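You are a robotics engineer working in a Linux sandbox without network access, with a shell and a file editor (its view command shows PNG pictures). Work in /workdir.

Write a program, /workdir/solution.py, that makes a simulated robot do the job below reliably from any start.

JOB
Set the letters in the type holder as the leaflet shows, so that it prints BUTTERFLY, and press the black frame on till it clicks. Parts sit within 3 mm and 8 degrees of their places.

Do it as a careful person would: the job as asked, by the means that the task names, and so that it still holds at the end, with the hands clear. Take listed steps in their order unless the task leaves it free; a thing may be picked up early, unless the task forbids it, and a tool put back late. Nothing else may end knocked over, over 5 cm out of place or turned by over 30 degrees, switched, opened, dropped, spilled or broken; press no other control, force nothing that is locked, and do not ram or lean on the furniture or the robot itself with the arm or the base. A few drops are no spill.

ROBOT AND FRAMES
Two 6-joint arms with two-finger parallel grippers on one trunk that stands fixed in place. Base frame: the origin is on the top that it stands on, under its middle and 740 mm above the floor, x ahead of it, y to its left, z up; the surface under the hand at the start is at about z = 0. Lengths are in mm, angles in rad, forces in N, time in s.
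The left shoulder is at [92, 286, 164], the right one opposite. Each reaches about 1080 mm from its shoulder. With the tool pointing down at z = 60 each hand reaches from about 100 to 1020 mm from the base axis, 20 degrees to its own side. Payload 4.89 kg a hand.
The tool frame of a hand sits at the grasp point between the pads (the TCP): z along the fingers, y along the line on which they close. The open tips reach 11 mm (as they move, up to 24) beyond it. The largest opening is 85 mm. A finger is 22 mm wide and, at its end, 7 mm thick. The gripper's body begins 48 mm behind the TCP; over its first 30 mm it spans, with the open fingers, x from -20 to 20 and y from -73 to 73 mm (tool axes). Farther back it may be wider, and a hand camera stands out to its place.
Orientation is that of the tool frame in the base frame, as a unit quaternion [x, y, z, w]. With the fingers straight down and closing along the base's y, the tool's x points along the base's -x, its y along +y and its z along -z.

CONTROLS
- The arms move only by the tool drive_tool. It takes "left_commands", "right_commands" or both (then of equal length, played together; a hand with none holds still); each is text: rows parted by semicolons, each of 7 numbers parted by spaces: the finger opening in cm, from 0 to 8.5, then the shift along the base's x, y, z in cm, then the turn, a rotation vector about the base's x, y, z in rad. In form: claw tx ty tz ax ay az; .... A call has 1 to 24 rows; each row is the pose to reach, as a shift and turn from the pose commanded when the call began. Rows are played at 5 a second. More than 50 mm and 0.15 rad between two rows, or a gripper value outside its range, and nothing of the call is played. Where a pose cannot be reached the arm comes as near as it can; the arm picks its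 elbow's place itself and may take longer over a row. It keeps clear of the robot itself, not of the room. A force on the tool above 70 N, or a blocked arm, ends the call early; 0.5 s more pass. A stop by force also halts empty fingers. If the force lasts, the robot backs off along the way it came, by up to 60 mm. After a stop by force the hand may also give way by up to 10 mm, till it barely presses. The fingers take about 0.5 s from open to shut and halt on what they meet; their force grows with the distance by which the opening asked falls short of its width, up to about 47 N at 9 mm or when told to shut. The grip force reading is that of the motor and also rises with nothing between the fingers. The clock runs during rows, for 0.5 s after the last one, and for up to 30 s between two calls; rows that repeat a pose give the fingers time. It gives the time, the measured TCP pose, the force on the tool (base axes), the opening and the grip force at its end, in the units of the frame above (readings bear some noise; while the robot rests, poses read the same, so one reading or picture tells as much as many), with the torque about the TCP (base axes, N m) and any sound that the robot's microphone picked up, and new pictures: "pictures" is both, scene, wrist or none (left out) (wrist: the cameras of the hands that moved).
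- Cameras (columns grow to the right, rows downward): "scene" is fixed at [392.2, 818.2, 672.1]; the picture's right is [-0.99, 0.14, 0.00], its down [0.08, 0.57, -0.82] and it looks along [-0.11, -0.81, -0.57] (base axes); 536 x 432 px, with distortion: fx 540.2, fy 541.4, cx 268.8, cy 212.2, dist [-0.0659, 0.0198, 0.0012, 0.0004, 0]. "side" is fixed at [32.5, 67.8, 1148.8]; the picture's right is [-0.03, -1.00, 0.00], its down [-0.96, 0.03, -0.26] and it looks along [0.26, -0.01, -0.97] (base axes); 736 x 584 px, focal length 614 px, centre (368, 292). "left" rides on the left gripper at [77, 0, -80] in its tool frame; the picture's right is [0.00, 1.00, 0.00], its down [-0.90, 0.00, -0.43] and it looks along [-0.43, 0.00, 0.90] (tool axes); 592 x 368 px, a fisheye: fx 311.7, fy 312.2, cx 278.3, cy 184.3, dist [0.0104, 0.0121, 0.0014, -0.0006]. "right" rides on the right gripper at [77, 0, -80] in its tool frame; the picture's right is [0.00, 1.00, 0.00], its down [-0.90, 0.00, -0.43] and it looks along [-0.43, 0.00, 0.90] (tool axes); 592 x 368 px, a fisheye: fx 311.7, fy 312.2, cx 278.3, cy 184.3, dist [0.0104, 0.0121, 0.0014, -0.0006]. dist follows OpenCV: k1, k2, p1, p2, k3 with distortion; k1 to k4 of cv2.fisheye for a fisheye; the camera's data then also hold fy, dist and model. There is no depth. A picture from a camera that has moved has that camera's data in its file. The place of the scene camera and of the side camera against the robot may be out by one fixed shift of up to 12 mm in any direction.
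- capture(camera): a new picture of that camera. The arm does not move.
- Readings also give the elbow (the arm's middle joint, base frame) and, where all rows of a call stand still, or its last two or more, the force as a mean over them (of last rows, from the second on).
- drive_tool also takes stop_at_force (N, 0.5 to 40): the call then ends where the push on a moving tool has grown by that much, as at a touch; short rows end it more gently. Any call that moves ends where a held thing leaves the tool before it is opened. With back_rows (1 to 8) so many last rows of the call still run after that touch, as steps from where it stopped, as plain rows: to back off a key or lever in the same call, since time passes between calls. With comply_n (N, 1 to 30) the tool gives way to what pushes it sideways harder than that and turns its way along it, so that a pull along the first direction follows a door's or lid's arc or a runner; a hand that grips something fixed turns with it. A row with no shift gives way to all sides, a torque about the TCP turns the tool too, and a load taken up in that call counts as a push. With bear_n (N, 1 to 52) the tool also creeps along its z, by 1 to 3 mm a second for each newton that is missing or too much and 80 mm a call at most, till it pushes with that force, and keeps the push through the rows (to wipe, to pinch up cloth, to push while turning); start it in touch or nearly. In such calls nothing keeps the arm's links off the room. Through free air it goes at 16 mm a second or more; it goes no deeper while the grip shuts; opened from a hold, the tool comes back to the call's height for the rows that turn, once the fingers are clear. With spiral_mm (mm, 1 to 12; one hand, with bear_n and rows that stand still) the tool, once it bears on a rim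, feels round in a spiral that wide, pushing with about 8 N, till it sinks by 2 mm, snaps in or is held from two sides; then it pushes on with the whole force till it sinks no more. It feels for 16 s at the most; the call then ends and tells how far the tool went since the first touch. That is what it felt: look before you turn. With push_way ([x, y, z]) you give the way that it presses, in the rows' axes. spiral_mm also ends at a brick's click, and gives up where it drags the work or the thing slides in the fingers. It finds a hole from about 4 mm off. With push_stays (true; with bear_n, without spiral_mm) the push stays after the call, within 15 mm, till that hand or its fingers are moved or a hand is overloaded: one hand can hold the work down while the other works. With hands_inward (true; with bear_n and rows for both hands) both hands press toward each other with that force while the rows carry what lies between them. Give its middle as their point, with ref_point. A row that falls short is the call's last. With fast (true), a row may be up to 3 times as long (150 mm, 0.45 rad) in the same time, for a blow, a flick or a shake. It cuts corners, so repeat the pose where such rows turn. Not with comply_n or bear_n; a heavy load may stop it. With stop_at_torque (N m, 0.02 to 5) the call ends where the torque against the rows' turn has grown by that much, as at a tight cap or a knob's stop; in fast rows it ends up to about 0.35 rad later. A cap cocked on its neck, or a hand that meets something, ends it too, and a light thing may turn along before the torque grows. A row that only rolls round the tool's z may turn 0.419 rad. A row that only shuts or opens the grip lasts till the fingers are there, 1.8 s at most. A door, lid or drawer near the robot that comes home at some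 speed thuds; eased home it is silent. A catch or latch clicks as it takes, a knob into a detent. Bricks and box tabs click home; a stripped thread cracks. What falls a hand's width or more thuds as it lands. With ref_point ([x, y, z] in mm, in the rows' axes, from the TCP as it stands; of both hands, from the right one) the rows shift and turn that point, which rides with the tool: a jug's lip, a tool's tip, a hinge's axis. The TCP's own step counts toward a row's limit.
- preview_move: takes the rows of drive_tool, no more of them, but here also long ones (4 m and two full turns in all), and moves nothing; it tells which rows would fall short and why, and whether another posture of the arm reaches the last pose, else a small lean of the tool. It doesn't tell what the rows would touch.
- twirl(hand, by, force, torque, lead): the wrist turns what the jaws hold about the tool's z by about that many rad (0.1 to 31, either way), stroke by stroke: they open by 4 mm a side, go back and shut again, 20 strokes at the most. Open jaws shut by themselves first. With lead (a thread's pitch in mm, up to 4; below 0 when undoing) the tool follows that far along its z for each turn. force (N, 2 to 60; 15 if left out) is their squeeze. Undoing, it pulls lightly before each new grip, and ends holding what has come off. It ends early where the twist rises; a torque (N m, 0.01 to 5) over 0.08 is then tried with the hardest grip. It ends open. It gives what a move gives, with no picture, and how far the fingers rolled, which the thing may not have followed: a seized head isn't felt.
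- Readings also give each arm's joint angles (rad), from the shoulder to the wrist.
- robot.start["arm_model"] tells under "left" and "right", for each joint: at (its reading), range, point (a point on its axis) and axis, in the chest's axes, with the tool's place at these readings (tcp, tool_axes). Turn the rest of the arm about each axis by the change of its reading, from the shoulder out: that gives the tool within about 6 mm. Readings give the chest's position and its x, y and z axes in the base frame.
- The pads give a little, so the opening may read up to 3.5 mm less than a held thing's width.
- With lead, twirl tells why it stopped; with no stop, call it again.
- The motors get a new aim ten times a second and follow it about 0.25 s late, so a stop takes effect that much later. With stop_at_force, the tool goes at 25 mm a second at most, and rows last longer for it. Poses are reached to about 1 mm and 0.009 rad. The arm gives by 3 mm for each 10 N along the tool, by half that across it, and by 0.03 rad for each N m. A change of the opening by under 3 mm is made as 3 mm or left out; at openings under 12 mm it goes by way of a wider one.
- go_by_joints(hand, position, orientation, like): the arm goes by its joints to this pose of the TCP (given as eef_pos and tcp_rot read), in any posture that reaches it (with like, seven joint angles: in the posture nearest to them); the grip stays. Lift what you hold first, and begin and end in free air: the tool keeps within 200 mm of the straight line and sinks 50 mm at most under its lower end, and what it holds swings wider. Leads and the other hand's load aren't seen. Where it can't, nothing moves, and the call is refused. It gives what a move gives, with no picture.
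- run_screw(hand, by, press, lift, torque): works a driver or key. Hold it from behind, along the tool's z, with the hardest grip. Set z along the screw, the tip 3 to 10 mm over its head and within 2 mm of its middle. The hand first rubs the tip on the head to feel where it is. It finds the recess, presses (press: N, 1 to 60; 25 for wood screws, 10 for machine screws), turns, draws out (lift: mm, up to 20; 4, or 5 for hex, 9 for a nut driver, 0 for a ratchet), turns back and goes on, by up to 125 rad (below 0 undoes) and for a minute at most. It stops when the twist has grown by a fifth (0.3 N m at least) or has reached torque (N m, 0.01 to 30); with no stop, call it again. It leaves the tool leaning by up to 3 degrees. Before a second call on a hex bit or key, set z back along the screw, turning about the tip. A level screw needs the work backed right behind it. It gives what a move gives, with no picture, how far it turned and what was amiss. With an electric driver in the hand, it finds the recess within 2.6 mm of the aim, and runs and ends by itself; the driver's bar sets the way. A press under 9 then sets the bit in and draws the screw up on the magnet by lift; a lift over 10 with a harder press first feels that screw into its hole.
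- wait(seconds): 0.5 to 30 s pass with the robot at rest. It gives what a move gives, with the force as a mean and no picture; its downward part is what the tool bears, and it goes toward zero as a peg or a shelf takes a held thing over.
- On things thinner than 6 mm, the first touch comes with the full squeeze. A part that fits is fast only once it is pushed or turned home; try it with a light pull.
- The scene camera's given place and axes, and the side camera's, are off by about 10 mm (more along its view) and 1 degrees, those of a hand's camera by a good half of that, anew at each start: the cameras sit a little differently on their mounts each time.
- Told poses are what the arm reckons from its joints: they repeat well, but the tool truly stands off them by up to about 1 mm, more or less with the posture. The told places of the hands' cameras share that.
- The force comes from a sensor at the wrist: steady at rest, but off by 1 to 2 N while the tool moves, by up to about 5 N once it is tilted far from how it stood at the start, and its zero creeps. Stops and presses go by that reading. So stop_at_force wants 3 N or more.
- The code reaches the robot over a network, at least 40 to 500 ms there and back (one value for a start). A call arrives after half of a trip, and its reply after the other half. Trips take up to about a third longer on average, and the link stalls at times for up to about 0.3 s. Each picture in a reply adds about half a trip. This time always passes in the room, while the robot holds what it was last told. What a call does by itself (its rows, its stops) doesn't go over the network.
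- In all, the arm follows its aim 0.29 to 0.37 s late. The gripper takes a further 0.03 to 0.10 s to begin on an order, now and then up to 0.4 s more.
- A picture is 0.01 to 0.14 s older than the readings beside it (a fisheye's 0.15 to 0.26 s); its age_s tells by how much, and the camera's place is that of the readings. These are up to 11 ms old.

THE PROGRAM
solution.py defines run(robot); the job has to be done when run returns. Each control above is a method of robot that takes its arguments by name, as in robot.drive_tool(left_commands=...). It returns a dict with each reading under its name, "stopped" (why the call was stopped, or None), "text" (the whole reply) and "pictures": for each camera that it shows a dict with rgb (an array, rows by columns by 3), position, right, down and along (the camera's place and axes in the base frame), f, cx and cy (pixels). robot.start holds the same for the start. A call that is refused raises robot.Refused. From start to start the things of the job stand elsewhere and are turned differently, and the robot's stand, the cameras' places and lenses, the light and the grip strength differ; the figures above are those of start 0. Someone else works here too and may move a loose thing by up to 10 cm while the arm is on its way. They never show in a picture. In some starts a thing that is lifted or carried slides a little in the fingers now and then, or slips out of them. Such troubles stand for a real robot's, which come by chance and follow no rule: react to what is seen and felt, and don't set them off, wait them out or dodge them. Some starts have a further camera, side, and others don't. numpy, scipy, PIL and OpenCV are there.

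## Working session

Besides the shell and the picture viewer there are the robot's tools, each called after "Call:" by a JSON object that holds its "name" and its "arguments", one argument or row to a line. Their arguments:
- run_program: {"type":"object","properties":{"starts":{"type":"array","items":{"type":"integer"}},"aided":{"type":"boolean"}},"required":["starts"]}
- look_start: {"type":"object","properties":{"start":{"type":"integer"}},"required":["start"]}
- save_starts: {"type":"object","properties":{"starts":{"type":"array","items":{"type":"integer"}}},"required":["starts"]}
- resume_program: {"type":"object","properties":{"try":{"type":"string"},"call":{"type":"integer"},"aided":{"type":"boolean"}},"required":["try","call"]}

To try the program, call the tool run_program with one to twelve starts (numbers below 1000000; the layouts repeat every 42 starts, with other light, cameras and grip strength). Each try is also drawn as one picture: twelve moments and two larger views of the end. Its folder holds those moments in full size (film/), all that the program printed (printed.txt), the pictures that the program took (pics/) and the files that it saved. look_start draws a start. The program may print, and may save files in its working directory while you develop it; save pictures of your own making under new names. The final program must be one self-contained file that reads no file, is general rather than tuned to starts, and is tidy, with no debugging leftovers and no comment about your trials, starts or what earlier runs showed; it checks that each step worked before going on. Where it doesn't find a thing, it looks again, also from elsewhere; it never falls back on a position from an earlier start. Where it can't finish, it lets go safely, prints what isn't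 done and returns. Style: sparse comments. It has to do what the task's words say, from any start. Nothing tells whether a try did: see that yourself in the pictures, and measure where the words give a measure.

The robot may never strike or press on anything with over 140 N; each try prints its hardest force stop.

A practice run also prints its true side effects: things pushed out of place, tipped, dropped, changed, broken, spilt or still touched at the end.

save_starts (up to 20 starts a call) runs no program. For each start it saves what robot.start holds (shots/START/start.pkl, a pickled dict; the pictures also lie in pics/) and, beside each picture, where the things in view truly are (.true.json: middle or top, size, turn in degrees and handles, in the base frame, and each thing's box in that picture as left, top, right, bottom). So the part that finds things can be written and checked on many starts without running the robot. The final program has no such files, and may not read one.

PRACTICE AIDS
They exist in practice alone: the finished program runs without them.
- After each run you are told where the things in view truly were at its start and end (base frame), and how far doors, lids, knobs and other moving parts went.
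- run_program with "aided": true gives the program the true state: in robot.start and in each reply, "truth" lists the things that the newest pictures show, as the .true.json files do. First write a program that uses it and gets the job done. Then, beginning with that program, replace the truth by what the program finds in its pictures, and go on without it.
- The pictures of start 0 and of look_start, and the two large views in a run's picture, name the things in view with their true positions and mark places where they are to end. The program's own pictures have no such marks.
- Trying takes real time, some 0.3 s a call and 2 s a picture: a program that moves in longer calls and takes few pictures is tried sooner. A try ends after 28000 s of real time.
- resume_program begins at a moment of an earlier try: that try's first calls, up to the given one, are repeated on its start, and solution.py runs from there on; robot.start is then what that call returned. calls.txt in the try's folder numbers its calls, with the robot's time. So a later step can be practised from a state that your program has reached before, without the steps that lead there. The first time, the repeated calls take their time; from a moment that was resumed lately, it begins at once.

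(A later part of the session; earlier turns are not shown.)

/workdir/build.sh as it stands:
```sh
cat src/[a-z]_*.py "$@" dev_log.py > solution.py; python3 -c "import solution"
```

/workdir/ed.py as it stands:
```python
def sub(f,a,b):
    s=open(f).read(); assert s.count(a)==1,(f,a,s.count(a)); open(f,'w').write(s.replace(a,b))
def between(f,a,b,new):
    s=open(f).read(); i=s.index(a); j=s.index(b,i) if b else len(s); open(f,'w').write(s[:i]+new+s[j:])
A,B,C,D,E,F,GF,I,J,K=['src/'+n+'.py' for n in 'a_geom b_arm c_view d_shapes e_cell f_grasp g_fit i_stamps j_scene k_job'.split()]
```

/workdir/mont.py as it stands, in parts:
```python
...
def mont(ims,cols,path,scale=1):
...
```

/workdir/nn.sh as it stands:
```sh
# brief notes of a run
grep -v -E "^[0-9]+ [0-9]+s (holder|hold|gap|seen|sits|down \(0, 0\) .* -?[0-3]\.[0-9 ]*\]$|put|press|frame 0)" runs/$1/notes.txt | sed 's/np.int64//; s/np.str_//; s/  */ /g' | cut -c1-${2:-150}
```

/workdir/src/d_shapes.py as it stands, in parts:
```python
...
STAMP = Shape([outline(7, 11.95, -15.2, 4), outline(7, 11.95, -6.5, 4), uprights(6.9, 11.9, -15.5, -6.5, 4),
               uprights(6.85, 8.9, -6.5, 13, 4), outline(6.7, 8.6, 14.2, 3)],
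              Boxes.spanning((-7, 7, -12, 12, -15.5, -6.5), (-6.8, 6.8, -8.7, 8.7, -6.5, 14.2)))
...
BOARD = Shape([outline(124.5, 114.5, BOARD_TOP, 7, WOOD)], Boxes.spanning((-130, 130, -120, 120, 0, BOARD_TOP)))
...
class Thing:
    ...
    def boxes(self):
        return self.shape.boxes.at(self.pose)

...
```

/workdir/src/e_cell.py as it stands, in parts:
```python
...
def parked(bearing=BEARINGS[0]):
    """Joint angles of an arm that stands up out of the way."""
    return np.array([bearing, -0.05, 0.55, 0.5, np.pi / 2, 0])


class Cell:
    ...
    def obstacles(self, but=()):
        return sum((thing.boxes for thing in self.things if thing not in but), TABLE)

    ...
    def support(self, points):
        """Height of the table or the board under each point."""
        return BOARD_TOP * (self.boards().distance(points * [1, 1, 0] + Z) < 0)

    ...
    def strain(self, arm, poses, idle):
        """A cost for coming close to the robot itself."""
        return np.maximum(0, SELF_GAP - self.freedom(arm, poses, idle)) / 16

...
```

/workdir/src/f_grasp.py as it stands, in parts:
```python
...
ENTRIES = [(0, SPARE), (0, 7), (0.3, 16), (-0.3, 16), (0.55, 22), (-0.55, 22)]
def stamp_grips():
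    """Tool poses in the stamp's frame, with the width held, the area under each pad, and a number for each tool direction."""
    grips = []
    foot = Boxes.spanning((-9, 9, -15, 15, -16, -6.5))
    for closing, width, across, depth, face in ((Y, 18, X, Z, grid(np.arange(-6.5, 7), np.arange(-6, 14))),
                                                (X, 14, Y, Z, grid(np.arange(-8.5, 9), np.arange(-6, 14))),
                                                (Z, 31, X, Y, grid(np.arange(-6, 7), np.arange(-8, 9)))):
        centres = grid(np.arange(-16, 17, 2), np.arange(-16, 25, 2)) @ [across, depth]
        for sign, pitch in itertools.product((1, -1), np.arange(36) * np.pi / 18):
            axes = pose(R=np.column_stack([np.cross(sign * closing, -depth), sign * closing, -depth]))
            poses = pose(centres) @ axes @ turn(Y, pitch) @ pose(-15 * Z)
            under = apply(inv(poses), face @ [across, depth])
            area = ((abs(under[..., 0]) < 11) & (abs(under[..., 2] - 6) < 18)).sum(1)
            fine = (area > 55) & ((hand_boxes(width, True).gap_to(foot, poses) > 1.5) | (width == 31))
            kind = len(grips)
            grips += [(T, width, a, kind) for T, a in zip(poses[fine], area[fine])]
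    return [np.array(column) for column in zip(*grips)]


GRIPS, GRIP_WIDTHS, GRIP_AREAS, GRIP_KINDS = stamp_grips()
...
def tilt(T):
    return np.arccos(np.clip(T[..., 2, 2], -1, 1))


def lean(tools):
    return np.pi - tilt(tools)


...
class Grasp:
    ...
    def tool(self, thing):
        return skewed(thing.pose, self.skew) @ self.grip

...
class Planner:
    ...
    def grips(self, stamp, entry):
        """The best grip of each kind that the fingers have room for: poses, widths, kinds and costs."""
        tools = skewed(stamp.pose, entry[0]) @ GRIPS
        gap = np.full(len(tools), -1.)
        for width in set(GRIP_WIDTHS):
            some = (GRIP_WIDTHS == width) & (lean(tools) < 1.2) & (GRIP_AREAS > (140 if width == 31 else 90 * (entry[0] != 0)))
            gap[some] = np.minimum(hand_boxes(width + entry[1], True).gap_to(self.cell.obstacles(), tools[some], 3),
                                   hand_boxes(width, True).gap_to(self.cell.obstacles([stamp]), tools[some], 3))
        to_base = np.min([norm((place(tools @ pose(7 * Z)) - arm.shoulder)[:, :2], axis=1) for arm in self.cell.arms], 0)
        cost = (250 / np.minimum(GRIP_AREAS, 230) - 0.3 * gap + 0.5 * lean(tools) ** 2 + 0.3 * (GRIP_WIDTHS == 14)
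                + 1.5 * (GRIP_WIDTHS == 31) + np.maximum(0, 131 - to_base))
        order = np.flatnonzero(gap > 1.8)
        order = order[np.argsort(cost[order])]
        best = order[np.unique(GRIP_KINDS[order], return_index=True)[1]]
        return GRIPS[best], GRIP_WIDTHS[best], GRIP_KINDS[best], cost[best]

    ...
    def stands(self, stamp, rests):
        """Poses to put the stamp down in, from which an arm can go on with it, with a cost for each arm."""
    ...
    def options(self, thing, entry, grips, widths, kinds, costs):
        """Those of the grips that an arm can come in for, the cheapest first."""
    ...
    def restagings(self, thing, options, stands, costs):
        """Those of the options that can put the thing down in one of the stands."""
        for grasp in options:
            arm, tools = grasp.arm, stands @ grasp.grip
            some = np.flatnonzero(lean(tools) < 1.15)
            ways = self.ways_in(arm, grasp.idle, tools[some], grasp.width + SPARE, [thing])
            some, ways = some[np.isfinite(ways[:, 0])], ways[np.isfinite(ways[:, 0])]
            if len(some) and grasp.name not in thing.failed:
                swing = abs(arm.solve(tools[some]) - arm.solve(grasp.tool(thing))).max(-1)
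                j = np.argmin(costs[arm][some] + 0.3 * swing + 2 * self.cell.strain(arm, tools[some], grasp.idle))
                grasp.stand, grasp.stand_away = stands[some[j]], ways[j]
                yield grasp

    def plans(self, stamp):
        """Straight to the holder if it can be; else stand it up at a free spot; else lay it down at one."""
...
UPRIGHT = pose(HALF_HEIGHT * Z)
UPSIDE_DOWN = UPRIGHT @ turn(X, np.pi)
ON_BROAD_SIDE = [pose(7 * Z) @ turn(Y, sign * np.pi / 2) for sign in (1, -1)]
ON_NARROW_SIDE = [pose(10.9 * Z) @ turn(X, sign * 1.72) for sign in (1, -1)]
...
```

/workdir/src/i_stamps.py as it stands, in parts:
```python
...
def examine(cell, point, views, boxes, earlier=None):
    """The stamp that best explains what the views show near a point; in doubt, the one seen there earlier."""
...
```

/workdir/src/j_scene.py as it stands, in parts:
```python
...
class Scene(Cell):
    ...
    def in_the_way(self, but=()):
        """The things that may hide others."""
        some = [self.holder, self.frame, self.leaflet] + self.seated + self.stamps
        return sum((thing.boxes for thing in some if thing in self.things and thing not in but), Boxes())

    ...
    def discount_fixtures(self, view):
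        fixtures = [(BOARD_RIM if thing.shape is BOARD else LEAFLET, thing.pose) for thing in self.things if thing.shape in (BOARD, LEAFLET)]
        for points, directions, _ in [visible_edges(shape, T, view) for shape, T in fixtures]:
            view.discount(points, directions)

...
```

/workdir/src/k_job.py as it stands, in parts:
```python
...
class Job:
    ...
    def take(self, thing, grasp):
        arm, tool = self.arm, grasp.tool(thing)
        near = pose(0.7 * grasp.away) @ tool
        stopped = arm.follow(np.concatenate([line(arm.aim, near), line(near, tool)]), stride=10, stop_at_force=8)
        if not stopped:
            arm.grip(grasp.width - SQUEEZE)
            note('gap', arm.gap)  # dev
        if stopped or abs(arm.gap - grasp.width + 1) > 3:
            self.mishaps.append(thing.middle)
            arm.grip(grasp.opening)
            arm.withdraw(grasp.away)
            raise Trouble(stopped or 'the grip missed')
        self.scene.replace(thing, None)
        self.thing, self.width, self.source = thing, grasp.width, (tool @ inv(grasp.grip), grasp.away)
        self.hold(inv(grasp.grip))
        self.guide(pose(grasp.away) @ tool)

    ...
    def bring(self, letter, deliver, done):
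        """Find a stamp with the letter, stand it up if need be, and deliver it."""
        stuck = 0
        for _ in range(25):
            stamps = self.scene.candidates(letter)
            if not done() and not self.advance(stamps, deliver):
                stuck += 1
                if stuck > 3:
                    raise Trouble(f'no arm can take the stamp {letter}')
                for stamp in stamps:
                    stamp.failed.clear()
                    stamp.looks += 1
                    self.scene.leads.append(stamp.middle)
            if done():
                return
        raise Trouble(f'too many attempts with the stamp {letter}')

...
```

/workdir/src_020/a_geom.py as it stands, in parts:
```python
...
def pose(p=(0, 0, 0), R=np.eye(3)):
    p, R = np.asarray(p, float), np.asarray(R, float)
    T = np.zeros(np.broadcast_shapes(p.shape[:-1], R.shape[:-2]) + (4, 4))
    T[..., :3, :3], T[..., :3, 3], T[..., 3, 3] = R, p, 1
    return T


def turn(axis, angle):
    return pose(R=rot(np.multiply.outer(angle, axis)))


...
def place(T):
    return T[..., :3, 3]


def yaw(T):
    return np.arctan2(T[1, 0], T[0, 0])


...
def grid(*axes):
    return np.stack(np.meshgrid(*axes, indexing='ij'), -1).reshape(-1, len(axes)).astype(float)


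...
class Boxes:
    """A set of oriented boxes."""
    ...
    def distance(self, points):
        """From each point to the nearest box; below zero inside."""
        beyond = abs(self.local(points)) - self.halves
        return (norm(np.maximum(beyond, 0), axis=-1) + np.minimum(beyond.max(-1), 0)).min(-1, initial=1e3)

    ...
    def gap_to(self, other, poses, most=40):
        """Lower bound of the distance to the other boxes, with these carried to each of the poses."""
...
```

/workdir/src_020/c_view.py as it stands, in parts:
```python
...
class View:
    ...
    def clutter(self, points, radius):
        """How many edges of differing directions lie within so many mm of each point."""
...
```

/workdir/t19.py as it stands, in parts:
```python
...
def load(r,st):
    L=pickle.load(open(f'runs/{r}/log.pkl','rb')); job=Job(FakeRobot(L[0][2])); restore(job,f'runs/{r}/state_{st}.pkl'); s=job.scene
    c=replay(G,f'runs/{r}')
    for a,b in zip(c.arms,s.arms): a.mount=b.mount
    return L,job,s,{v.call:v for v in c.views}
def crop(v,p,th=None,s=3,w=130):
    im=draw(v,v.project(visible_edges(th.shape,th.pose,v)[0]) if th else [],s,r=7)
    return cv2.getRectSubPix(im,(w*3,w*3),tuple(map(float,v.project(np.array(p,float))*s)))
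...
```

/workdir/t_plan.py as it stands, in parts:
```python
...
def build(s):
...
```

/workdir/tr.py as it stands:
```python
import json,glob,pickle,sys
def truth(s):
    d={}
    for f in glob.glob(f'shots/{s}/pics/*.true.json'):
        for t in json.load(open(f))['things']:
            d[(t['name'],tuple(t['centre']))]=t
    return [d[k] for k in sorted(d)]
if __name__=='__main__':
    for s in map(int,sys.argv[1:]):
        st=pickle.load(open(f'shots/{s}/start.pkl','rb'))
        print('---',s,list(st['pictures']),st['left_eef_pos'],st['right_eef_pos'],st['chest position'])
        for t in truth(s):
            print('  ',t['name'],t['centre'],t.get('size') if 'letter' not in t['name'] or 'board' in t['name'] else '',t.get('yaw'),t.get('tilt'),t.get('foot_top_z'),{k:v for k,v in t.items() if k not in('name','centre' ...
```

```bash
cd /workdir && bash nn.sh 030_start114 | tail -30; echo; bash nn.sh 030_start112 | tail -60 | cut -c1-130; ls runs/030_start112 runs/030_start114 | head -50; cat t_plan.py par.sh
```

```text
33 95s survey [317.09 3. -0.01] [ 437. -252.14 16.83] True VYRATBPTUFL? V A P
33 95s > B [454.37 201.5 23.47] 0 ('left', 0.7, 'setting', 0) False
42 144s down (0, 0) [0.18 0.15 8.44]
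45 149s down (-0.9, 0) [-0.22 0.11 0.94]
47 152s > U [ 286.85 -369.72 23.4 ] 0 ('left', 0.7, 'setting', 0) False
58 177s > T [ 361.71 -332.87 23.46] 0 ('left', 0.7, 'setting', 0) False
69 204s > T [255.7 338.28 23.44] 0 ('right', 0.7, 'setting', 0) False
83 242s search E ?428,418:0.61
85 253s search E B428,418:0.57
86 258s search E B428,418:0.73
87 264s search E B428,418:0.76
88 269s search E B428,418:0.76
89 274s search E B428,418:0.76
91 282s search E B428,418:0.76
93 292s search E B428,418:0.76
94 297s search E B428,418:0.76
95 302s search E B428,418:0.76
104 321s search E B428,418:0.76
113 350s search E ?428,418:0.65
114 363s search E ?428,418:0.57
115 367s search E B428,418:0.55
116 372s search E B428,418:0.75

225 667s search Y 
235 693s search Y ?325,112:0.64
237 704s search Y ?325,112:0.64
238 707s search Y Y326,112:0.64
238 707s > Y [326.04 112.23 7. ] 90 ('left', 0.7, (16961), 0.55) [190. 40. 7.]
244 728s trouble the grip missed
245 730s search Y Y327,112:0.71
245 730s > Y [327.14 112.99 7. ] 90 ('left', 0.7, (13418), 0.55) [190. 40. 7.]
251 752s trouble the grip missed
252 755s search Y Y328,112:0.76 ?328,84:0.51
252 755s > Y [328.61 112.35 7. ] 90 ('left', 0.7, (13211), 0.55) [190. 40. 7.]
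257 771s trouble the grip missed
258 774s search Y ?333,75:0.55 Y329,112:0.82
258 774s > Y [329.77 112.26 7. ] 90 ('left', 0.7, (17157), 0.55) [190. 40. 7.]
264 796s trouble the grip missed
265 799s search Y ?334,76:0.48 Y331,112:0.70
265 799s > Y [331.31 112.32 7. ] 90 ('left', 0.7, (13614), 0.55) [430. 240. 15.]
271 821s trouble the grip missed
272 824s search Y ?333,76:0.53 Y332,111:0.76
272 824s > Y [332.69 111.89 7. ] 90 ('left', 0.7, (16755), 0.55) [190. 40. 7.]
278 845s trouble the grip missed
279 848s search Y ?334,75:0.42 Y333,111:0.75
279 848s > Y [333.99 111.31 7. ] 90 ('right', 0.7, (16961), 0.55) [450. 180. 15.]
285 869s trouble the grip missed
286 873s search Y ?334,75:0.42 Y334,111:0.81 ?327,96:0.48
286 873s > Y [334.62 111.57 7. ] 90 ('right', 0.7, (13418), 0.55) [430. 80. 7.]
292 896s trouble the grip missed
293 899s search Y ?334,75:0.42 ?327,96:0.48 Y335,111:0.76
293 899s > Y [335.41 111.88 7. ] 90 ('right', 1.4, (13418), 0.55) [430. 80. 7.]
299 917s trouble the grip missed
301 922s search Y ?333,78:0.56 Y335,111:0.78
301 922s > Y [335.5 111.97 7. ] 90 ('right', 1.4, (16961), 0.55) [450. 180. 15.]
308 946s trouble the grip missed
310 952s search Y ?333,77:0.57 ?329,96:0.52 ?305,82:0.50 Y336,111:0.66
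310 952s > Y [336.45 111.88 7. ] 90 ('right', 0.7, (13211), 0.55) [430. 80. 7.]
316 974s trouble the grip missed
317 977s search Y ?334,78:0.52 ?329,96:0.52 ?305,82:0.50 Y337,111:0.74
317 977s > Y [337.53 111.6 7. ] 90 ('left', 0.7, (16961), 0.3) [190. 40. 7.]
323 1001s trouble the grip missed
324 1004s search Y ?333,78:0.53 ?305,82:0.50 Y338,111:0.72
324 1004s > Y [338.32 111.62 7. ] 90 ('left', 0.7, (13418), 0.3) [190. 40. 7.]
330 1026s trouble the grip missed
331 1029s search Y ?329,83:0.66 ?305,82:0.50 Y339,111:0.78
331 1029s > Y [339.24 111.19 7. ] 90 ('left', 0.7, (13211), 0.3) [190. 40. 7.]
336 1046s trouble the grip missed
337 1049s search Y ?329,82:0.65 ?305,82:0.50 Y340,110:0.78
337 1049s > Y [340.54 110.98 7. ] 90 ('left', 0.7, (17157), 0.3) [190. 40. 7.]
343 1070s trouble the grip missed
344 1073s search Y ?332,82:0.59 ?305,82:0.50 Y341,110:0.73
344 1073s > Y [341.75 110.75 7. ] 90 ('left', 0.7, (13614), 0.3) [430. 240. 15.]
350 1094s trouble the grip missed
351 1097s search Y ?332,83:0.58 ?305,82:0.50 Y342,110:0.75
351 1097s > Y [342.54 110.8 7. ] 90 ('left', 0.7, (16755), 0.3) [190. 40. 7.]
357 1118s trouble the grip missed
358 1121s search Y ?332,82:0.52 ?305,82:0.50 Y343,110:0.73
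358 1121s > Y [343.25 110.91 7. ] 90 ('right', 0.7, (16961), 0.3) [450. 180. 15.]
364 1142s trouble the grip missed
365 1146s search Y ?332,82:0.58 ?305,82:0.50 Y343,111:0.82
365 1146s > Y [343.26 111.04 7. ] 90 ('left', 0.7, (16961), 0) [190. 40. 7.]
376 1182s > Y [190.42 40.03 7. ] 90 ('left', 0.7, (3576), 0) [190. 40. 15.5]
runs/030_start112:
calls.txt
film
film.png
log.pkl
notes.txt
pics
printed.txt
solution.py
state_0.pkl
state_1.pkl
state_2.pkl
state_3.pkl
state_4.pkl
state_5.pkl
state_6.pkl
state_7.pkl
state_s.pkl

runs/030_start114:
calls.txt
film
film.png
log.pkl
notes.txt
pics
printed.txt
solution.py
state_0.pkl
state_1.pkl
state_2.pkl
state_3.pkl
state_s.pkl
import time,pickle,sys; t0=time.time()
from dev import *
G={}; exec(source('abcdef'),G); globals().update(G)
from tr import truth
np.set_printoptions(suppress=True, precision=1, linewidth=200)
def tyaw(t): return turn(Z,np.radians(t['yaw']))
def build(s):
    c=Cell(FakeRobot(pickle.load(open(f'shots/{s}/start.pkl','rb')))); c.unseen=np.zeros((0,3))
    T=truth(s)+(truth(s+42) if s<4 else []); D={t['name']:t for t in T}; S={}
    def flat(t,z=0): return pose([*t['centre'][:2],z])@tyaw(t)
    fr=D['clamp frame']; 
    h=np.array(D['type holder']['centre']) if 'type holder' in D else np.array([round((fr['centre'][0]-130-17)/50)*50+17,round((fr['centre'][1]+265-3)/50)*50+3,0])
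    c.holder=Thing(HOLDER,pose(h*[1,1,0])@ACROSS); c.frame=Thing(FRAME,flat(fr,17))
    c.things+=[c.holder,c.frame,Thing(BOARD,flat(fr)@pose(-80*Y)@turn(Z,np.pi/2))]
    c.things.append(Thing(BOARD,flat(D['letter board'])@turn(Z,np.pi/2) if 'letter board' in D else pose(h*[1,1,0]+[40,255,0])))
    lf=Thing(LEAFLET,(flat(D['stamp leaflet'])@turn(Z,np.pi/2) if 'stamp leaflet' in D else pose(h*[1,1,0]+[310,0,0]))@pose(-96*X))
    c.things+=[lf,Thing(WALL,lf.pose@pose(180*X)),Thing(WALL,pose(h*[0,1,0]-650*Y)@ACROSS)]
    c.things.append(Thing(Shape([],Boxes.spanning((-90,60,-20,90,0,55),(50,140,-75,50,0,55))),pose(h*[1,1,0]+[40,527,0])))
    for t in T:
        if t['name'].startswith('letter') and t['name'].endswith('stamp'): S[t['name'],tuple(t['centre'])]=t
    stamps=[]
    for t in S.values():
        P=pose(t['centre'])@tyaw(t); P[2,3]+=0.5*(t['tilt']==0)
        if t['tilt']==0: alts=[P]
        elif t['tilt']==90: alts=[P@turn(Y,a) for a in (np.pi/2,-np.pi/2)]
        elif t['tilt']==99: alts=[P@turn(X,a) for a in (1.72,-1.72)]
        else: alts=[P@turn(X,a*np.radians(t['tilt'])) for a in (1,-1)]
        st=Thing(STAMP,alts[0]); st.alts=alts; st.name=t['name'][7]; st.failed=set(); st.t=t; stamps.append(st)
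    c.things+=stamps
    for a in c.arms: a.joints=parked()
    return c,stamps
if __name__=='__main__':
  for s in ([int(a) for a in sys.argv[2:]] or list(range(42)))[int(sys.argv[1])::2]:
    c,stamps=build(s); P=Planner(c); out=[]; t0=time.time()
    for st in sorted([x for x in stamps if x.name not in 'apv'],key=lambda x:'buterfly'.index(x.name)):
        for T in st.alts:
            st.pose=T; g=next(P.plans(st),None)
            tag=f"{st.name}({st.middle[0]:.0f},{st.middle[1]:.0f} T{st.t['tilt']})"
            if g is None: out.append(tag+':NONE')
            else:
                tool=g.tool(st)
                fr=c.freedom(g.arm,tool[None],g.idle)[0]
                if fr<22 or getattr(g,'skew',0): out.append(tag+f":{g.arm.side[0]} f{fr:.0f} k{g.skew} w{g.width} l{lean(tool):.1f} a{GRIP_AREAS[abs(GRIPS-g.grip).sum((1,2)).argmin()]}")
        c.things.remove(st)
    if out: print(s,' '.join(out))
export OMP_NUM_THREADS=1 OPENBLAS_NUM_THREADS=1
f=$1; shift
python3 $f 0 "$@" > v/o0.txt 2>&1 &
python3 $f 1 "$@" > v/o1.txt 2>&1; wait; cat v/o0.txt v/o1.txt
```

```bash
cd /workdir && cat > t29.py <<'E'
from t19 import *
ims=[]
L,job,s,V=load('030_start112',7)
ks=[k for k in V if 236<k<260]; print(ks)
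p=np.array([327,112,7.])
for k in ks[:4]: ims.append(crop(V[k],p,None,2.5))
L,job,s,V=load('030_start114',3)
ks=[k for k in V if 80<k<100]; print(ks)
p=np.array([428,418,7.])
for k in ks[:5]: ims.append(crop(V[k],p,None,2.5))
mont(ims,3,'v/a.png')
cl=s.clutter.boxes
d=np.array([Boxes(cl.poses[i:i+1],cl.halves[i:i+1]).distance(p) for i in range(len(cl.poses))])
for i in np.argsort(d)[:8]: print(place(cl.poses[i])-cl.halves[i],place(cl.poses[i])+cl.halves[i],d[i])
print([ (t.middle,yaw(t.pose)) for t in s.things if t.shape is BOARD])
E
python3 t29.py
```

```text
[237, 238, 240, 245, 247, 252, 253, 258]
[82, 83, 85, 86, 87, 88, 89, 91, 93, 94, 95, 96, 97, 98, 99]
[425. 435.   0.] [445. 625.  20.] 17.0
[405. 435.   0.] [425. 635.  20.] 17.26267650163207
[445. 425.   0.] [465. 615.  20.] 18.384776310850235
[385. 435.   0.] [405. 635.  20.] 28.600699292150182
[445. 445.   0.] [465. 595.  50.] 31.906112267087632
[425. 455.   0.] [445. 605.  50.] 37.0
[405. 455.   0.] [425. 605.  50.] 37.12142238654117
[465. 425.   0.] [485. 615.  20.] 37.656340767525464
[(array([ 356.94, -251.97,   -0.02]), np.float64(-0.0010477817845748255)), (array([365.86, 265.05,   0.03]), np.float64(-0.14842434251547723))]
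```

View /workdir/v/a.png

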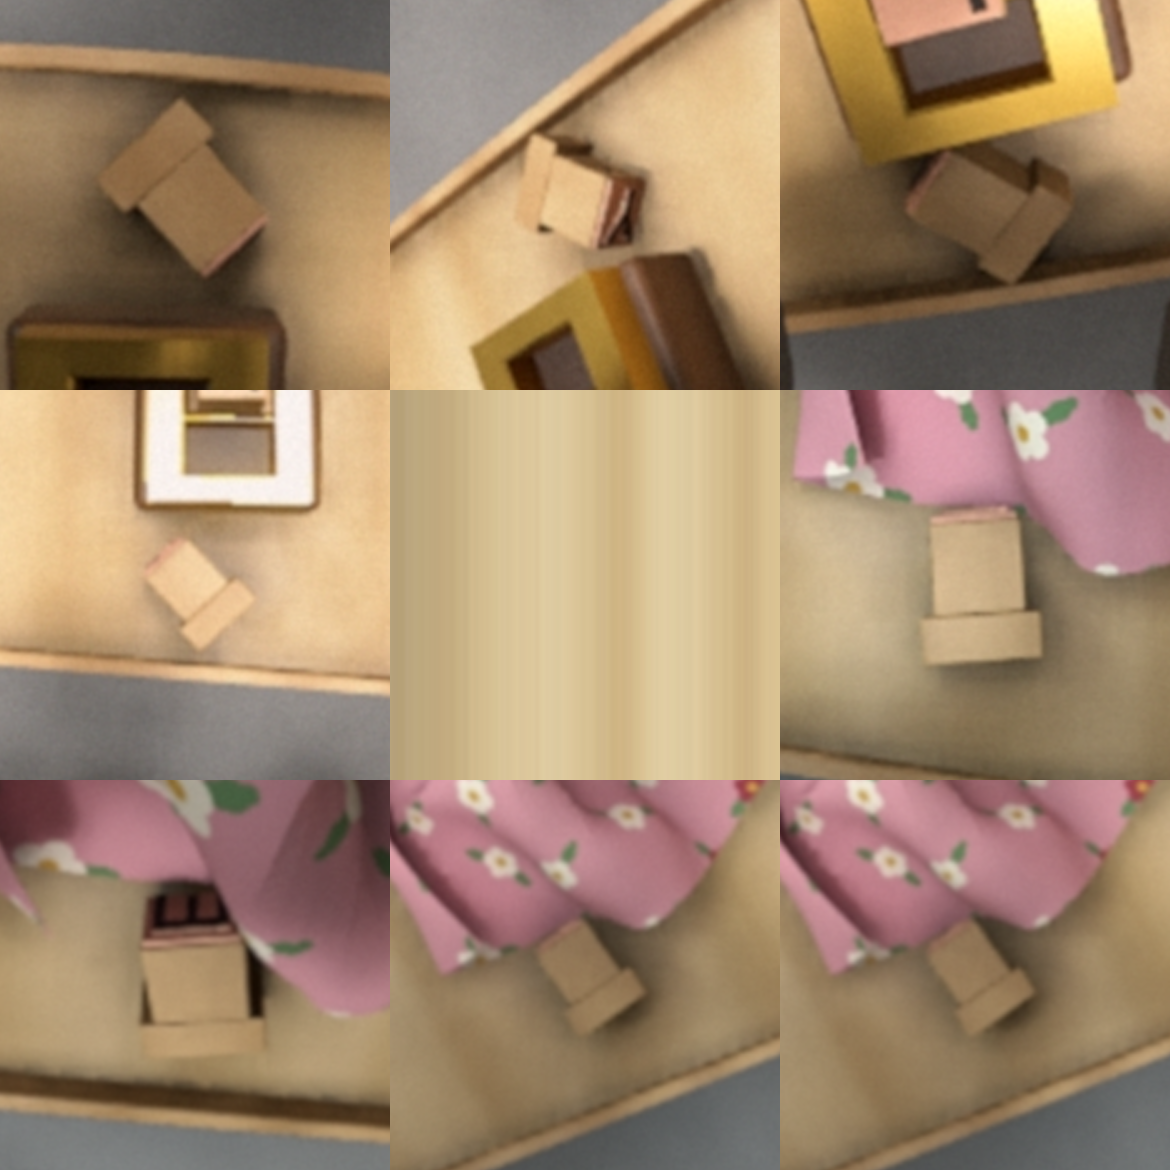

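```bash
cd /workdir && cat > t30.py <<'E'
from t19 import *
import sys
def show(r,st,p,call):
    L,job,s,V=load(r,st)
    for t in list(s.stamps):
        if norm(t.middle-p)<30: s.things.remove(t)
    v=V[call]; s.discount_fixtures(v)
    e=examine(s,p,[v],s.in_the_way()); s.things.append(e)
    for a in s.arms: a.joints=parked()
    print(e.letter,e.middle,e.pose[:3,2],e.merit)
    P=job.planner
    for entry in ENTRIES:
        g=P.grips(e,entry); o=P.options(e,entry,*g)
        print(entry,len(g[0]),np.unique(g[1],return_counts=True),len(o))
    for i,g in zip(range(6),P.plans(e)):
        print(g.name,g.width,round(float(lean(g.tool(e))),2),GRIP_AREAS[abs(GRIPS-g.grip).sum((1,2)).argmin()],place(g.stand),round(float(tilt(g.stand)),2))
show('030_start114',3,np.array([428,418,7.]),83)
show('030_start112',7,np.array([326,112,7.]),237)
E
python3 t30.py
```

```text
None [428.38 418.28   7.  ] [-0.07  1.   -0.  ] 0.615099684768059
(0, 12) 0 (array([], dtype=int64), array([], dtype=int64)) 0
(0, 7) 0 (array([], dtype=int64), array([], dtype=int64)) 0
(0.3, 16) 0 (array([], dtype=int64), array([], dtype=int64)) 0
(-0.3, 16) 0 (array([], dtype=int64), array([], dtype=int64)) 0
(0.55, 22) 0 (array([], dtype=int64), array([], dtype=int64)) 0
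(-0.55, 22) 0 (array([], dtype=int64), array([], dtype=int64)) 0
None [325.99 112.23   7.  ] [ 0.69 -0.73  0.  ] 0.6346908291652268
(0, 12) 0 (array([], dtype=int64), array([], dtype=int64)) 0
(0, 7) 0 (array([], dtype=int64), array([], dtype=int64)) 0
(0.3, 16) 0 (array([], dtype=int64), array([], dtype=int64)) 0
(-0.3, 16) 0 (array([], dtype=int64), array([], dtype=int64)) 0
(0.55, 22) 6 (array([31]), array([6])) 30
(-0.55, 22) 0 (array([], dtype=int64), array([], dtype=int64)) 0
('left', 0.7, np.int64(9341), 0.55) 31 0.0 187 [190.  40.   7.] 1.57
('left', 0.7, np.int64(21038), 0.55) 31 0.0 187 [190.  40.   7.] 1.57
('left', 0.7, np.int64(9537), 0.55) 31 0.17 166 [190.  40.   7.] 1.57
('left', 0.7, np.int64(20831), 0.55) 31 0.17 166 [190.  40.   7.] 1.57
('left', 0.7, np.int64(21234), 0.55) 31 0.17 164 [190.  40.   7.] 1.57
('left', 0.7, np.int64(9135), 0.55) 31 0.17 164 [190.  40.   7.] 1.57
```

```bash
cd /workdir && python3 - <<'E'
from ed import *
sub(F,"""                                                (Z, 31, X, Y, grid(np.arange(-6, 7), np.arange(-8, 9)))):
        centres = grid(np.arange(-16, 17, 2), np.arange(-16, 25, 2)) @ [across, depth]""","""                                                (Y, 24, X, Z, grid(np.arange(-6.5, 7), np.arange(-15, -6))),
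                                                (Z, 31, X, Y, grid(np.arange(-6, 7), np.arange(-8, 9)))):
        centres = grid(np.arange(-16, 17, 2), np.arange(-20, 25, 2)) @ [across, depth]""")
sub(F,"| (width == 31))","| (width > 20))")
sub(F,"+ 1.5 * (GRIP_WIDTHS == 31) + np.maximum","+ 1.5 * (GRIP_WIDTHS > 20) + np.maximum")
sub(K,"if stopped or abs(arm.gap - grasp.width + 1) > 3:","if stopped or not -4 < arm.gap - grasp.width < (7 if grasp.skew else 2):")
sub(K,"for _ in range(25):","for _ in range(40):")
sub(F,"""                j = np.argmin(costs[arm][some] + 0.3 * swing + 2 * self.cell.strain(arm, tools[some], grasp.idle))""",
"""                tipping = norm(stands[some, 2, :3] - thing.pose[2, :3], axis=1) * (grasp.skew != 0)
                j = np.argmin(costs[arm][some] + 0.3 * swing + 2 * tipping + 2 * self.cell.strain(arm, tools[some], grasp.idle))""")
E
time python3 t30.py
```

```text
None [428.38 418.28   7.  ] [-0.07  1.   -0.  ] 0.615099684768059
(0, 12) 16 (array([24]), array([16])) 51
(0, 7) 16 (array([24]), array([16])) 51
(0.3, 16) 0 (array([], dtype=int64), array([], dtype=int64)) 0
(-0.3, 16) 10 (array([24]), array([10])) 25
(0.55, 22) 0 (array([], dtype=int64), array([], dtype=int64)) 0
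(-0.55, 22) 2 (array([24]), array([2])) 2
('left', 0.7, np.int64(11775), 0) 24 0.0 108 [450. 300.  15.] 1.57
('left', 0.7, np.int64(13943), 0) 24 0.0 108 [450. 300.  15.] 1.57
('left', 0.7, np.int64(11913), 0) 24 0.17 99 [450. 300.  15.] 1.57
('left', 0.7, np.int64(13809), 0) 24 0.17 99 [450. 300.  15.] 1.57
('left', 0.7, np.int64(11630), 0) 24 0.17 93 [450. 300.  15.] 1.57
('left', 0.7, np.int64(14081), 0) 24 0.17 93 [450. 300.  15.] 1.57
None [325.99 112.23   7.  ] [ 0.69 -0.73  0.  ] 0.6346908291652268
(0, 12) 0 (array([], dtype=int64), array([], dtype=int64)) 0
(0, 7) 0 (array([], dtype=int64), array([], dtype=int64)) 0
(0.3, 16) 0 (array([], dtype=int64), array([], dtype=int64)) 0
(-0.3, 16) 0 (array([], dtype=int64), array([], dtype=int64)) 0
(0.55, 22) 6 (array([31]), array([6])) 30
(-0.55, 22) 0 (array([], dtype=int64), array([], dtype=int64)) 0
('left', 0.7, np.int64(20100), 0.55) 31 0.0 187 [190.  40.   7.] 1.57
('left', 0.7, np.int64(32093), 0.55) 31 0.0 187 [190.  40.   7.] 1.57
('left', 0.7, np.int64(20296), 0.55) 31 0.17 166 [190.  40.   7.] 1.57
('left', 0.7, np.int64(31886), 0.55) 31 0.17 166 [190.  40.   7.] 1.57
('left', 0.7, np.int64(32289), 0.55) 31 0.17 164 [190.  40.   7.] 1.57
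('left', 0.7, np.int64(19893), 0.55) 31 0.17 164 [190.  40.   7.] 1.57
real	0m25.662s
user	0m24.483s
sys	0m0.439s
```

```bash
cd /workdir && bash build.sh && cat > t_mc.py <<'E'
from t_plan import *
import random
k=int(sys.argv[1]); rng=np.random.default_rng(k+int(sys.argv[2]))
rests=[UPRIGHT,UPSIDE_DOWN,*ON_BROAD_SIDE,*ON_NARROW_SIDE]; n=0; tiers={}
t0=time.time()
while time.time()-t0<float(sys.argv[3]):
    s=int(rng.integers(4,42)); c,stamps=build(s); P=Planner(c)
    for st in stamps:
        if st.name not in 'apv' and rng.random()<0.5: c.things.remove(st)
    for _ in range(200):
        p=c.holder.middle+rng.uniform([-90,-160,0],[90,160,0]); r=int(rng.integers(6))
        T=pose(p)@turn(Z,rng.uniform(0,6.28))@rests[r]; T[2,3]+=c.support(p)
        st=Thing(STAMP,T); g=st.boxes.gap_to(c.obstacles(),pose(1.5*Z)[None])[0]
        side=st.boxes.gap_to(sum((t.boxes for t in c.things),Boxes()),pose(1.5*Z)[None])[0]
        if 0.3<side<8 and np.ptp(c.support(p+grid([-8,8],[-8,8],[0])))==0: break
    c.things.append(st); g=next(P.plans(st),None); n+=1
    key=None if g is None else (int(g.width),abs(g.skew)); tiers[key]=tiers.get(key,0)+1
    if g is None: print('NONE',s,r,(st.middle-c.holder.middle).round(),round(np.degrees(yaw(T@inv(rests[r])))),round(side,1),flush=True)
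print(n,tiers)
E
(bash par.sh t_mc.py 0 600 > v/mc.txt 2>&1 &) ; sleep 1
```

```text
(no output)
```

Call:
{"name": "run_program", "arguments": {
  "starts": [154,156,178,126,140,142]
}}

```text
start 154: the program ran to its end; ended at 611 s after 218 calls; force stops 0; side effects: none; picture: runs/031_start154/film.png
truly, at the start (base frame, mm): letter b stamp middle [473.0, 201.0, 23.0], turned -178.0 degrees; letter u stamp middle [237.0, -338.0, 23.0], turned -155.0 degrees; letter t stamp middle [242.0, 330.0, 23.0], turned -164.0 degrees; letter t stamp middle [301.0, -176.0, 23.0], turned 150.0 degrees; letter e stamp middle [475.0, 400.0, 7.0], turned -114.0 degrees; letter r stamp middle [242.0, 251.0, 23.0], turned -44.0 degrees; letter f stamp middle [156.0, -158.0, 15.0], turned -33.0 degrees; letter l stamp middle [276.0, 293.0, 23.0], turned -163.0 degrees; letter y stamp middle [322.0, 113.0, 7.0], turned 0.0 degrees; clamp frame middle [433.0, -272.0, 21.0], turned -92.0 degrees; stamp leaflet middle [613.0, 57.0, 133.0], turned -89.0 degrees; floral fabric middle [387.0, 530.0, 24.0], its own corners [[320.0, 620.0, 5.0], [261.0, 524.0, 0.0], [400.0, 441.0, 26.0], [510.0, 443.0, 1.0]], 23% lying open; type holder middle [317.0, 3.0, 16.0], turned -90.0 degrees; letter p stamp middle [354.0, 184.0, 23.0], turned -87.0 degrees; letter a stamp middle [365.0, 324.0, 23.0], turned -94.0 degrees; letter v stamp middle [341.0, -209.0, 23.0], turned -87.0 degrees
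truly, at the end (base frame, mm): letter b stamp middle [317.0, -64.0, 37.0], turned -90.0 degrees; letter u stamp middle [317.0, -47.0, 37.0], turned -90.0 degrees; letter t stamp middle [317.0, -12.0, 37.0], turned -90.0 degrees; letter t stamp middle [316.0, -30.0, 37.0], turned -90.0 degrees; letter e stamp middle [317.0, 5.0, 37.0], turned -90.0 degrees; letter r stamp middle [316.0, 22.0, 37.0], turned -90.0 degrees; letter f stamp middle [317.0, 39.0, 37.0], turned -90.0 degrees; letter l stamp middle [317.0, 56.0, 37.0], turned -90.0 degrees; letter y stamp middle [316.0, 74.0, 37.0], turned -90.0 degrees; clamp frame middle [317.0, 5.0, 36.0], turned -90.0 degrees; type holder middle [317.0, 5.0, 16.0], turned -90.0 degrees; letter p stamp middle [354.0, 184.0, 23.0], turned -87.0 degrees; letter v stamp middle [341.0, -209.0, 23.0], turned -87.0 degrees; stamp leaflet middle [613.0, 57.0, 133.0], turned -89.0 degrees; letter board middle [360.0, 254.0, 4.0], turned -94.0 degrees; type board middle [353.0, -269.0, 9.0], turned -92.0 degrees
BUTTERFLY is set, and the frame has clicked on.
calls 219 real 842 cpu 94

start 156: the program ran to its end; ended at 920 s after 274 calls; force stops 0; side effects: none; picture: runs/031_start156/film.png
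truly, at the start (base frame, mm): letter b stamp middle [454.0, 201.0, 23.0], turned 55.0 degrees; letter u stamp middle [287.0, -370.0, 23.0], turned -64.0 degrees; letter t stamp middle [256.0, 338.0, 23.0], turned -84.0 degrees; letter t stamp middle [362.0, -333.0, 23.0], turned 155.0 degrees; letter e stamp middle [428.0, 418.0, 7.0], turned 94.0 degrees; letter r stamp middle [224.0, 167.0, 23.0], turned -148.0 degrees; letter f stamp middle [170.0, -185.0, 15.0], turned -53.0 degrees; letter l stamp middle [262.0, 386.0, 23.0], turned 169.0 degrees; letter y stamp middle [411.0, 234.0, 23.0], turned 42.0 degrees; clamp frame middle [437.0, -252.0, 21.0], turned -90.0 degrees; stamp leaflet middle [632.0, 27.0, 133.0], turned -90.0 degrees; floral fabric middle [387.0, 530.0, 23.0], its own corners [[320.0, 620.0, 5.0], [261.0, 524.0, 0.0], [407.0, 440.0, 25.0], [514.0, 449.0, 3.0]], 22% lying open; type holder middle [317.0, 3.0, 16.0], turned -90.0 degrees; letter p stamp middle [356.0, 196.0, 23.0], turned -92.0 degrees; letter v stamp middle [342.0, -192.0, 23.0], turned -85.0 degrees; letter board middle [366.0, 265.0, 4.0], turned -99.0 degrees
truly, at the end (base frame, mm): letter b stamp middle [316.0, -66.0, 37.0], turned -90.0 degrees; letter u stamp middle [316.0, -49.0, 37.0], turned -90.0 degrees; letter t stamp middle [316.0, -14.0, 37.0], turned -90.0 degrees; letter t stamp middle [317.0, -31.0, 37.0], turned -90.0 degrees; letter e stamp middle [316.0, 3.0, 37.0], turned -89.0 degrees; letter r stamp middle [316.0, 20.0, 37.0], turned -90.0 degrees; letter f stamp middle [316.0, 37.0, 37.0], turned -89.0 degrees; letter l stamp middle [316.0, 55.0, 37.0], turned -90.0 degrees; letter y stamp middle [316.0, 72.0, 37.0], turned -89.0 degrees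; clamp frame middle [437.0, -252.0, 21.0], turned -90.0 degrees; type holder middle [316.0, 3.0, 16.0], turned -90.0 degrees; letter v stamp middle [342.0, -192.0, 23.0], turned -85.0 degrees; type board middle [357.0, -252.0, 9.0], turned -90.0 degrees; letter p stamp middle [356.0, 196.0, 23.0], turned -92.0 degrees; letter board middle [366.0, 265.0, 4.0], turned -99.0 degrees
Not done (no stamp Y is to be seen): the letters Y are not set, and the frame is not on.
calls 275 real 1194 cpu 163

start 178: the program ran to its end; ended at 825 s after 270 calls; force stops 0; side effects: none; picture: runs/031_start178/film.png
truly, at the start (base frame, mm): letter b stamp middle [423.0, 392.0, 23.0], turned -32.0 degrees; letter u stamp middle [276.0, -320.0, 23.0], turned -58.0 degrees; letter t stamp middle [218.0, 358.0, 7.0], turned 3.0 degrees; letter t stamp middle [504.0, -134.0, 7.0], turned 25.0 degrees; letter e stamp middle [391.0, 314.0, 23.0], turned 2.0 degrees; letter r stamp middle [144.0, 142.0, 15.0], turned -89.0 degrees; letter f stamp middle [205.0, -205.0, 7.0], turned -103.0 degrees; letter l stamp middle [94.0, 198.0, 15.0], turned 166.0 degrees; letter y stamp middle [339.0, 138.0, 7.0], turned 35.0 degrees; clamp frame middle [441.0, -222.0, 21.0], turned -86.0 degrees; floral fabric middle [387.0, 530.0, 24.0], its own corners [[320.0, 620.0, 5.0], [261.0, 524.0, 0.0], [400.0, 441.0, 26.0], [510.0, 443.0, 1.0]], 23% lying open; letter a stamp middle [376.0, 351.0, 23.0], turned -98.0 degrees; stamp leaflet middle [629.0, -2.0, 133.0], turned -89.0 degrees; letter board middle [366.0, 282.0, 4.0], turned -98.0 degrees; letter p stamp middle [357.0, 213.0, 23.0], turned -91.0 degrees; type holder middle [317.0, 3.0, 16.0], turned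 -90.0 degrees
truly, at the end (base frame, mm): letter b stamp middle [317.0, -66.0, 37.0], turned -90.0 degrees; letter u stamp middle [317.0, -48.0, 37.0], turned -90.0 degrees; letter t stamp middle [317.0, -31.0, 37.0], turned -90.0 degrees; letter t stamp middle [317.0, -14.0, 37.0], turned -90.0 degrees; letter e stamp middle [317.0, 3.0, 37.0], turned -90.0 degrees; letter r stamp middle [144.0, 142.0, 15.0], turned -89.0 degrees; letter f stamp middle [189.0, -40.0, 15.0], turned 60.0 degrees; letter l stamp middle [94.0, 198.0, 15.0], turned 166.0 degrees; letter y stamp middle [450.0, 220.0, 23.0], turned -120.0 degrees; clamp frame middle [441.0, -222.0, 21.0], turned -86.0 degrees; type holder middle [317.0, 3.0, 16.0], turned -90.0 degrees; letter v stamp middle [342.0, -169.0, 23.0], turned -81.0 degrees; type board middle [361.0, -228.0, 9.0], turned -86.0 degrees; letter p stamp middle [357.0, 213.0, 23.0], turned -91.0 degrees; letter board middle [366.0, 282.0, 4.0], turned -98.0 degrees
Not done (no stamp R is to be seen): the letters RFLY are not set, and the frame is not on.
calls 271 real 1072 cpu 165

start 126: the program ran to its end; ended at 633 s after 254 calls; force stops 0; side effects: none; picture: runs/031_start126/film.png
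truly, at the start (base frame, mm): letter b stamp middle [331.0, 268.0, 23.0], turned -110.0 degrees; letter u stamp middle [222.0, -466.0, 15.0], turned -95.0 degrees; letter t stamp middle [207.0, 110.0, 7.0], turned -178.0 degrees; letter t stamp middle [325.0, -237.0, 23.0], turned -92.0 degrees; letter e stamp middle [323.0, 144.0, 23.0], turned -92.0 degrees; letter r stamp middle [209.0, 61.0, 7.0], turned 6.0 degrees; letter f stamp middle [174.0, -232.0, 15.0], turned -49.0 degrees; letter l stamp middle [119.0, 35.0, 15.0], turned -146.0 degrees; letter y stamp middle [498.0, 44.0, 15.0], turned -158.0 degrees; clamp frame middle [458.0, -330.0, 21.0], turned -88.0 degrees; stamp leaflet middle [629.0, -109.0, 133.0], turned -90.0 degrees; floral fabric middle [387.0, 430.0, 24.0], its own corners [[320.0, 520.0, 5.0], [261.0, 424.0, 0.0], [400.0, 341.0, 26.0], [510.0, 343.0, 1.0]], 23% lying open; letter a stamp middle [357.0, 228.0, 23.0], turned -90.0 degrees; type holder middle [317.0, -97.0, 16.0], turned -90.0 degrees; letter v stamp middle [361.0, -273.0, 23.0], turned -83.0 degrees; letter p stamp middle [357.0, 88.0, 23.0], turned -83.0 degrees
truly, at the end (base frame, mm): letter b stamp middle [314.0, -164.0, 37.0], turned -90.0 degrees; letter u stamp middle [314.0, -146.0, 37.0], turned -90.0 degrees; letter t stamp middle [314.0, -112.0, 37.0], turned -90.0 degrees; letter t stamp middle [314.0, -129.0, 37.0], turned -90.0 degrees; letter e stamp middle [314.0, -95.0, 37.0], turned -90.0 degrees; letter r stamp middle [314.0, -77.0, 37.0], turned -90.0 degrees; letter f stamp middle [313.0, -60.0, 37.0], turned -90.0 degrees; letter l stamp middle [313.0, -43.0, 37.0], turned -90.0 degrees; letter y stamp middle [313.0, -26.0, 37.0], turned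 -91.0 degrees; clamp frame middle [314.0, -95.0, 36.0], turned -90.0 degrees; letter p stamp middle [357.0, 88.0, 23.0], turned -83.0 degrees; letter board middle [357.0, 158.0, 4.0], turned -90.0 degrees; type holder middle [314.0, -95.0, 16.0], turned -90.0 degrees; letter a stamp middle [357.0, 228.0, 23.0], turned -90.0 degrees; stamp leaflet middle [629.0, -109.0, 133.0], turned -90.0 degrees; letter v stamp middle [361.0, -273.0, 23.0], turned -83.0 degrees
BUTTERFLY is set, and the frame has clicked on.
calls 255 real 869 cpu 100

start 140: the program ran to its end; ended at 523 s after 196 calls; force stops 0; side effects: none; picture: runs/031_start140/film.png
truly, at the start (base frame, mm): letter b stamp middle [376.0, 316.0, 23.0], turned 177.0 degrees; letter u stamp middle [186.0, -348.0, 23.0], turned -8.0 degrees; letter t stamp middle [146.0, 89.0, 15.0], turned 103.0 degrees; letter t stamp middle [445.0, -364.0, 15.0], turned 38.0 degrees; letter e stamp middle [423.0, 165.0, 23.0], turned 35.0 degrees; letter r stamp middle [235.0, 283.0, 23.0], turned 17.0 degrees; letter f stamp middle [178.0, -168.0, 23.0], turned 168.0 degrees; letter l stamp middle [91.0, 115.0, 15.0], turned 43.0 degrees; letter y stamp middle [432.0, 321.0, 23.0], turned 79.0 degrees; clamp frame middle [372.0, -307.0, 21.0], turned -96.0 degrees; stamp leaflet middle [577.0, -47.0, 133.0], turned -90.0 degrees; floral fabric middle [337.0, 480.0, 24.0], its own corners [[270.0, 570.0, 5.0], [211.0, 474.0, 0.0], [350.0, 391.0, 26.0], [460.0, 393.0, 1.0]], 23% lying open; letter a stamp middle [333.0, 283.0, 23.0], turned -92.0 degrees; type holder middle [267.0, -47.0, 16.0], turned -90.0 degrees; letter p stamp middle [329.0, 143.0, 23.0], turned -85.0 degrees;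 letter v stamp middle [284.0, -237.0, 23.0], turned -91.0 degrees
truly, at the end (base frame, mm): letter b stamp middle [266.0, -116.0, 37.0], turned -90.0 degrees; letter u stamp middle [266.0, -98.0, 37.0], turned -90.0 degrees; letter t stamp middle [266.0, -81.0, 37.0], turned -89.0 degrees; letter t stamp middle [266.0, -64.0, 37.0], turned -90.0 degrees; letter e stamp middle [267.0, -47.0, 37.0], turned -90.0 degrees; letter r stamp middle [266.0, -29.0, 37.0], turned -89.0 degrees; letter f stamp middle [266.0, -12.0, 37.0], turned -91.0 degrees; letter l stamp middle [266.0, 5.0, 37.0], turned -90.0 degrees; letter y stamp middle [266.0, 22.0, 37.0], turned -90.0 degrees; clamp frame middle [266.0, -47.0, 36.0], turned -90.0 degrees; type holder middle [266.0, -47.0, 16.0], turned -90.0 degrees; letter v stamp middle [284.0, -237.0, 23.0], turned -91.0 degrees; letter p stamp middle [329.0, 143.0, 23.0], turned -85.0 degrees; stamp leaflet middle [577.0, -47.0, 133.0], turned -90.0 degrees; type board middle [292.0, -298.0, 9.0], turned -96.0 degrees; letter board middle [331.0, 213.0, 4.0], turned -92.0 degrees
BUTTERFLY is set, and the frame has clicked on.
calls 197 real 739 cpu 70

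start 142: the program ran to its end; ended at 435 s after 165 calls; force stops 0; side effects: none; picture: runs/031_start142/film.png
truly, at the start (base frame, mm): letter b stamp middle [394.0, 78.0, 23.0], turned -173.0 degrees; letter u stamp middle [276.0, -362.0, 23.0], turned -158.0 degrees; letter t stamp middle [189.0, 27.0, 15.0], turned -4.0 degrees; letter t stamp middle [398.0, -453.0, 23.0], turned -6.0 degrees; letter e stamp middle [462.0, 111.0, 23.0], turned 100.0 degrees; letter r stamp middle [290.0, 214.0, 23.0], turned -72.0 degrees; letter f stamp middle [282.0, -292.0, 23.0], turned -98.0 degrees; letter l stamp middle [244.0, 53.0, 23.0], turned 146.0 degrees; letter y stamp middle [436.0, 254.0, 23.0], turned 36.0 degrees; clamp frame middle [442.0, -363.0, 21.0], turned -84.0 degrees; stamp leaflet middle [627.0, -148.0, 133.0], turned -89.0 degrees; floral fabric middle [387.0, 430.0, 24.0], its own corners [[320.0, 520.0, 5.0], [261.0, 424.0, 0.0], [400.0, 341.0, 26.0], [510.0, 343.0, 1.0]], 23% lying open; letter a stamp middle [357.0, 228.0, 23.0], turned -90.0 degrees; letter v stamp middle [341.0, -314.0, 23.0], turned -79.0 degrees; type holder middle [317.0, -97.0, 16.0], turned -90.0 degrees; type board middle [363.0, -372.0, 9.0], turned -84.0 degrees
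truly, at the end (base frame, mm): letter b stamp middle [316.0, -165.0, 37.0], turned -90.0 degrees; letter u stamp middle [316.0, -148.0, 37.0], turned -90.0 degrees; letter t stamp middle [316.0, -130.0, 37.0], turned -90.0 degrees; letter t stamp middle [316.0, -113.0, 37.0], turned -91.0 degrees; letter e stamp middle [317.0, -96.0, 37.0], turned -91.0 degrees; letter r stamp middle [317.0, -79.0, 37.0], turned -91.0 degrees; letter f stamp middle [316.0, -61.0, 37.0], turned -90.0 degrees; letter l stamp middle [317.0, -44.0, 37.0], turned -91.0 degrees; letter y stamp middle [317.0, -27.0, 37.0], turned -91.0 degrees; clamp frame middle [316.0, -96.0, 36.0], turned -91.0 degrees; type holder middle [316.0, -96.0, 16.0], turned -90.0 degrees; letter p stamp middle [357.0, 88.0, 23.0], turned -83.0 degrees; letter v stamp middle [341.0, -314.0, 23.0], turned -79.0 degrees; stamp leaflet middle [627.0, -148.0, 133.0], turned -89.0 degrees; letter board middle [357.0, 158.0, 4.0], turned -90.0 degrees; type board middle [363.0, -372.0, 9.0], turned -84.0 degrees
BUTTERFLY is set, and the frame has clicked on.
calls 166 real 643 cpu 64
```

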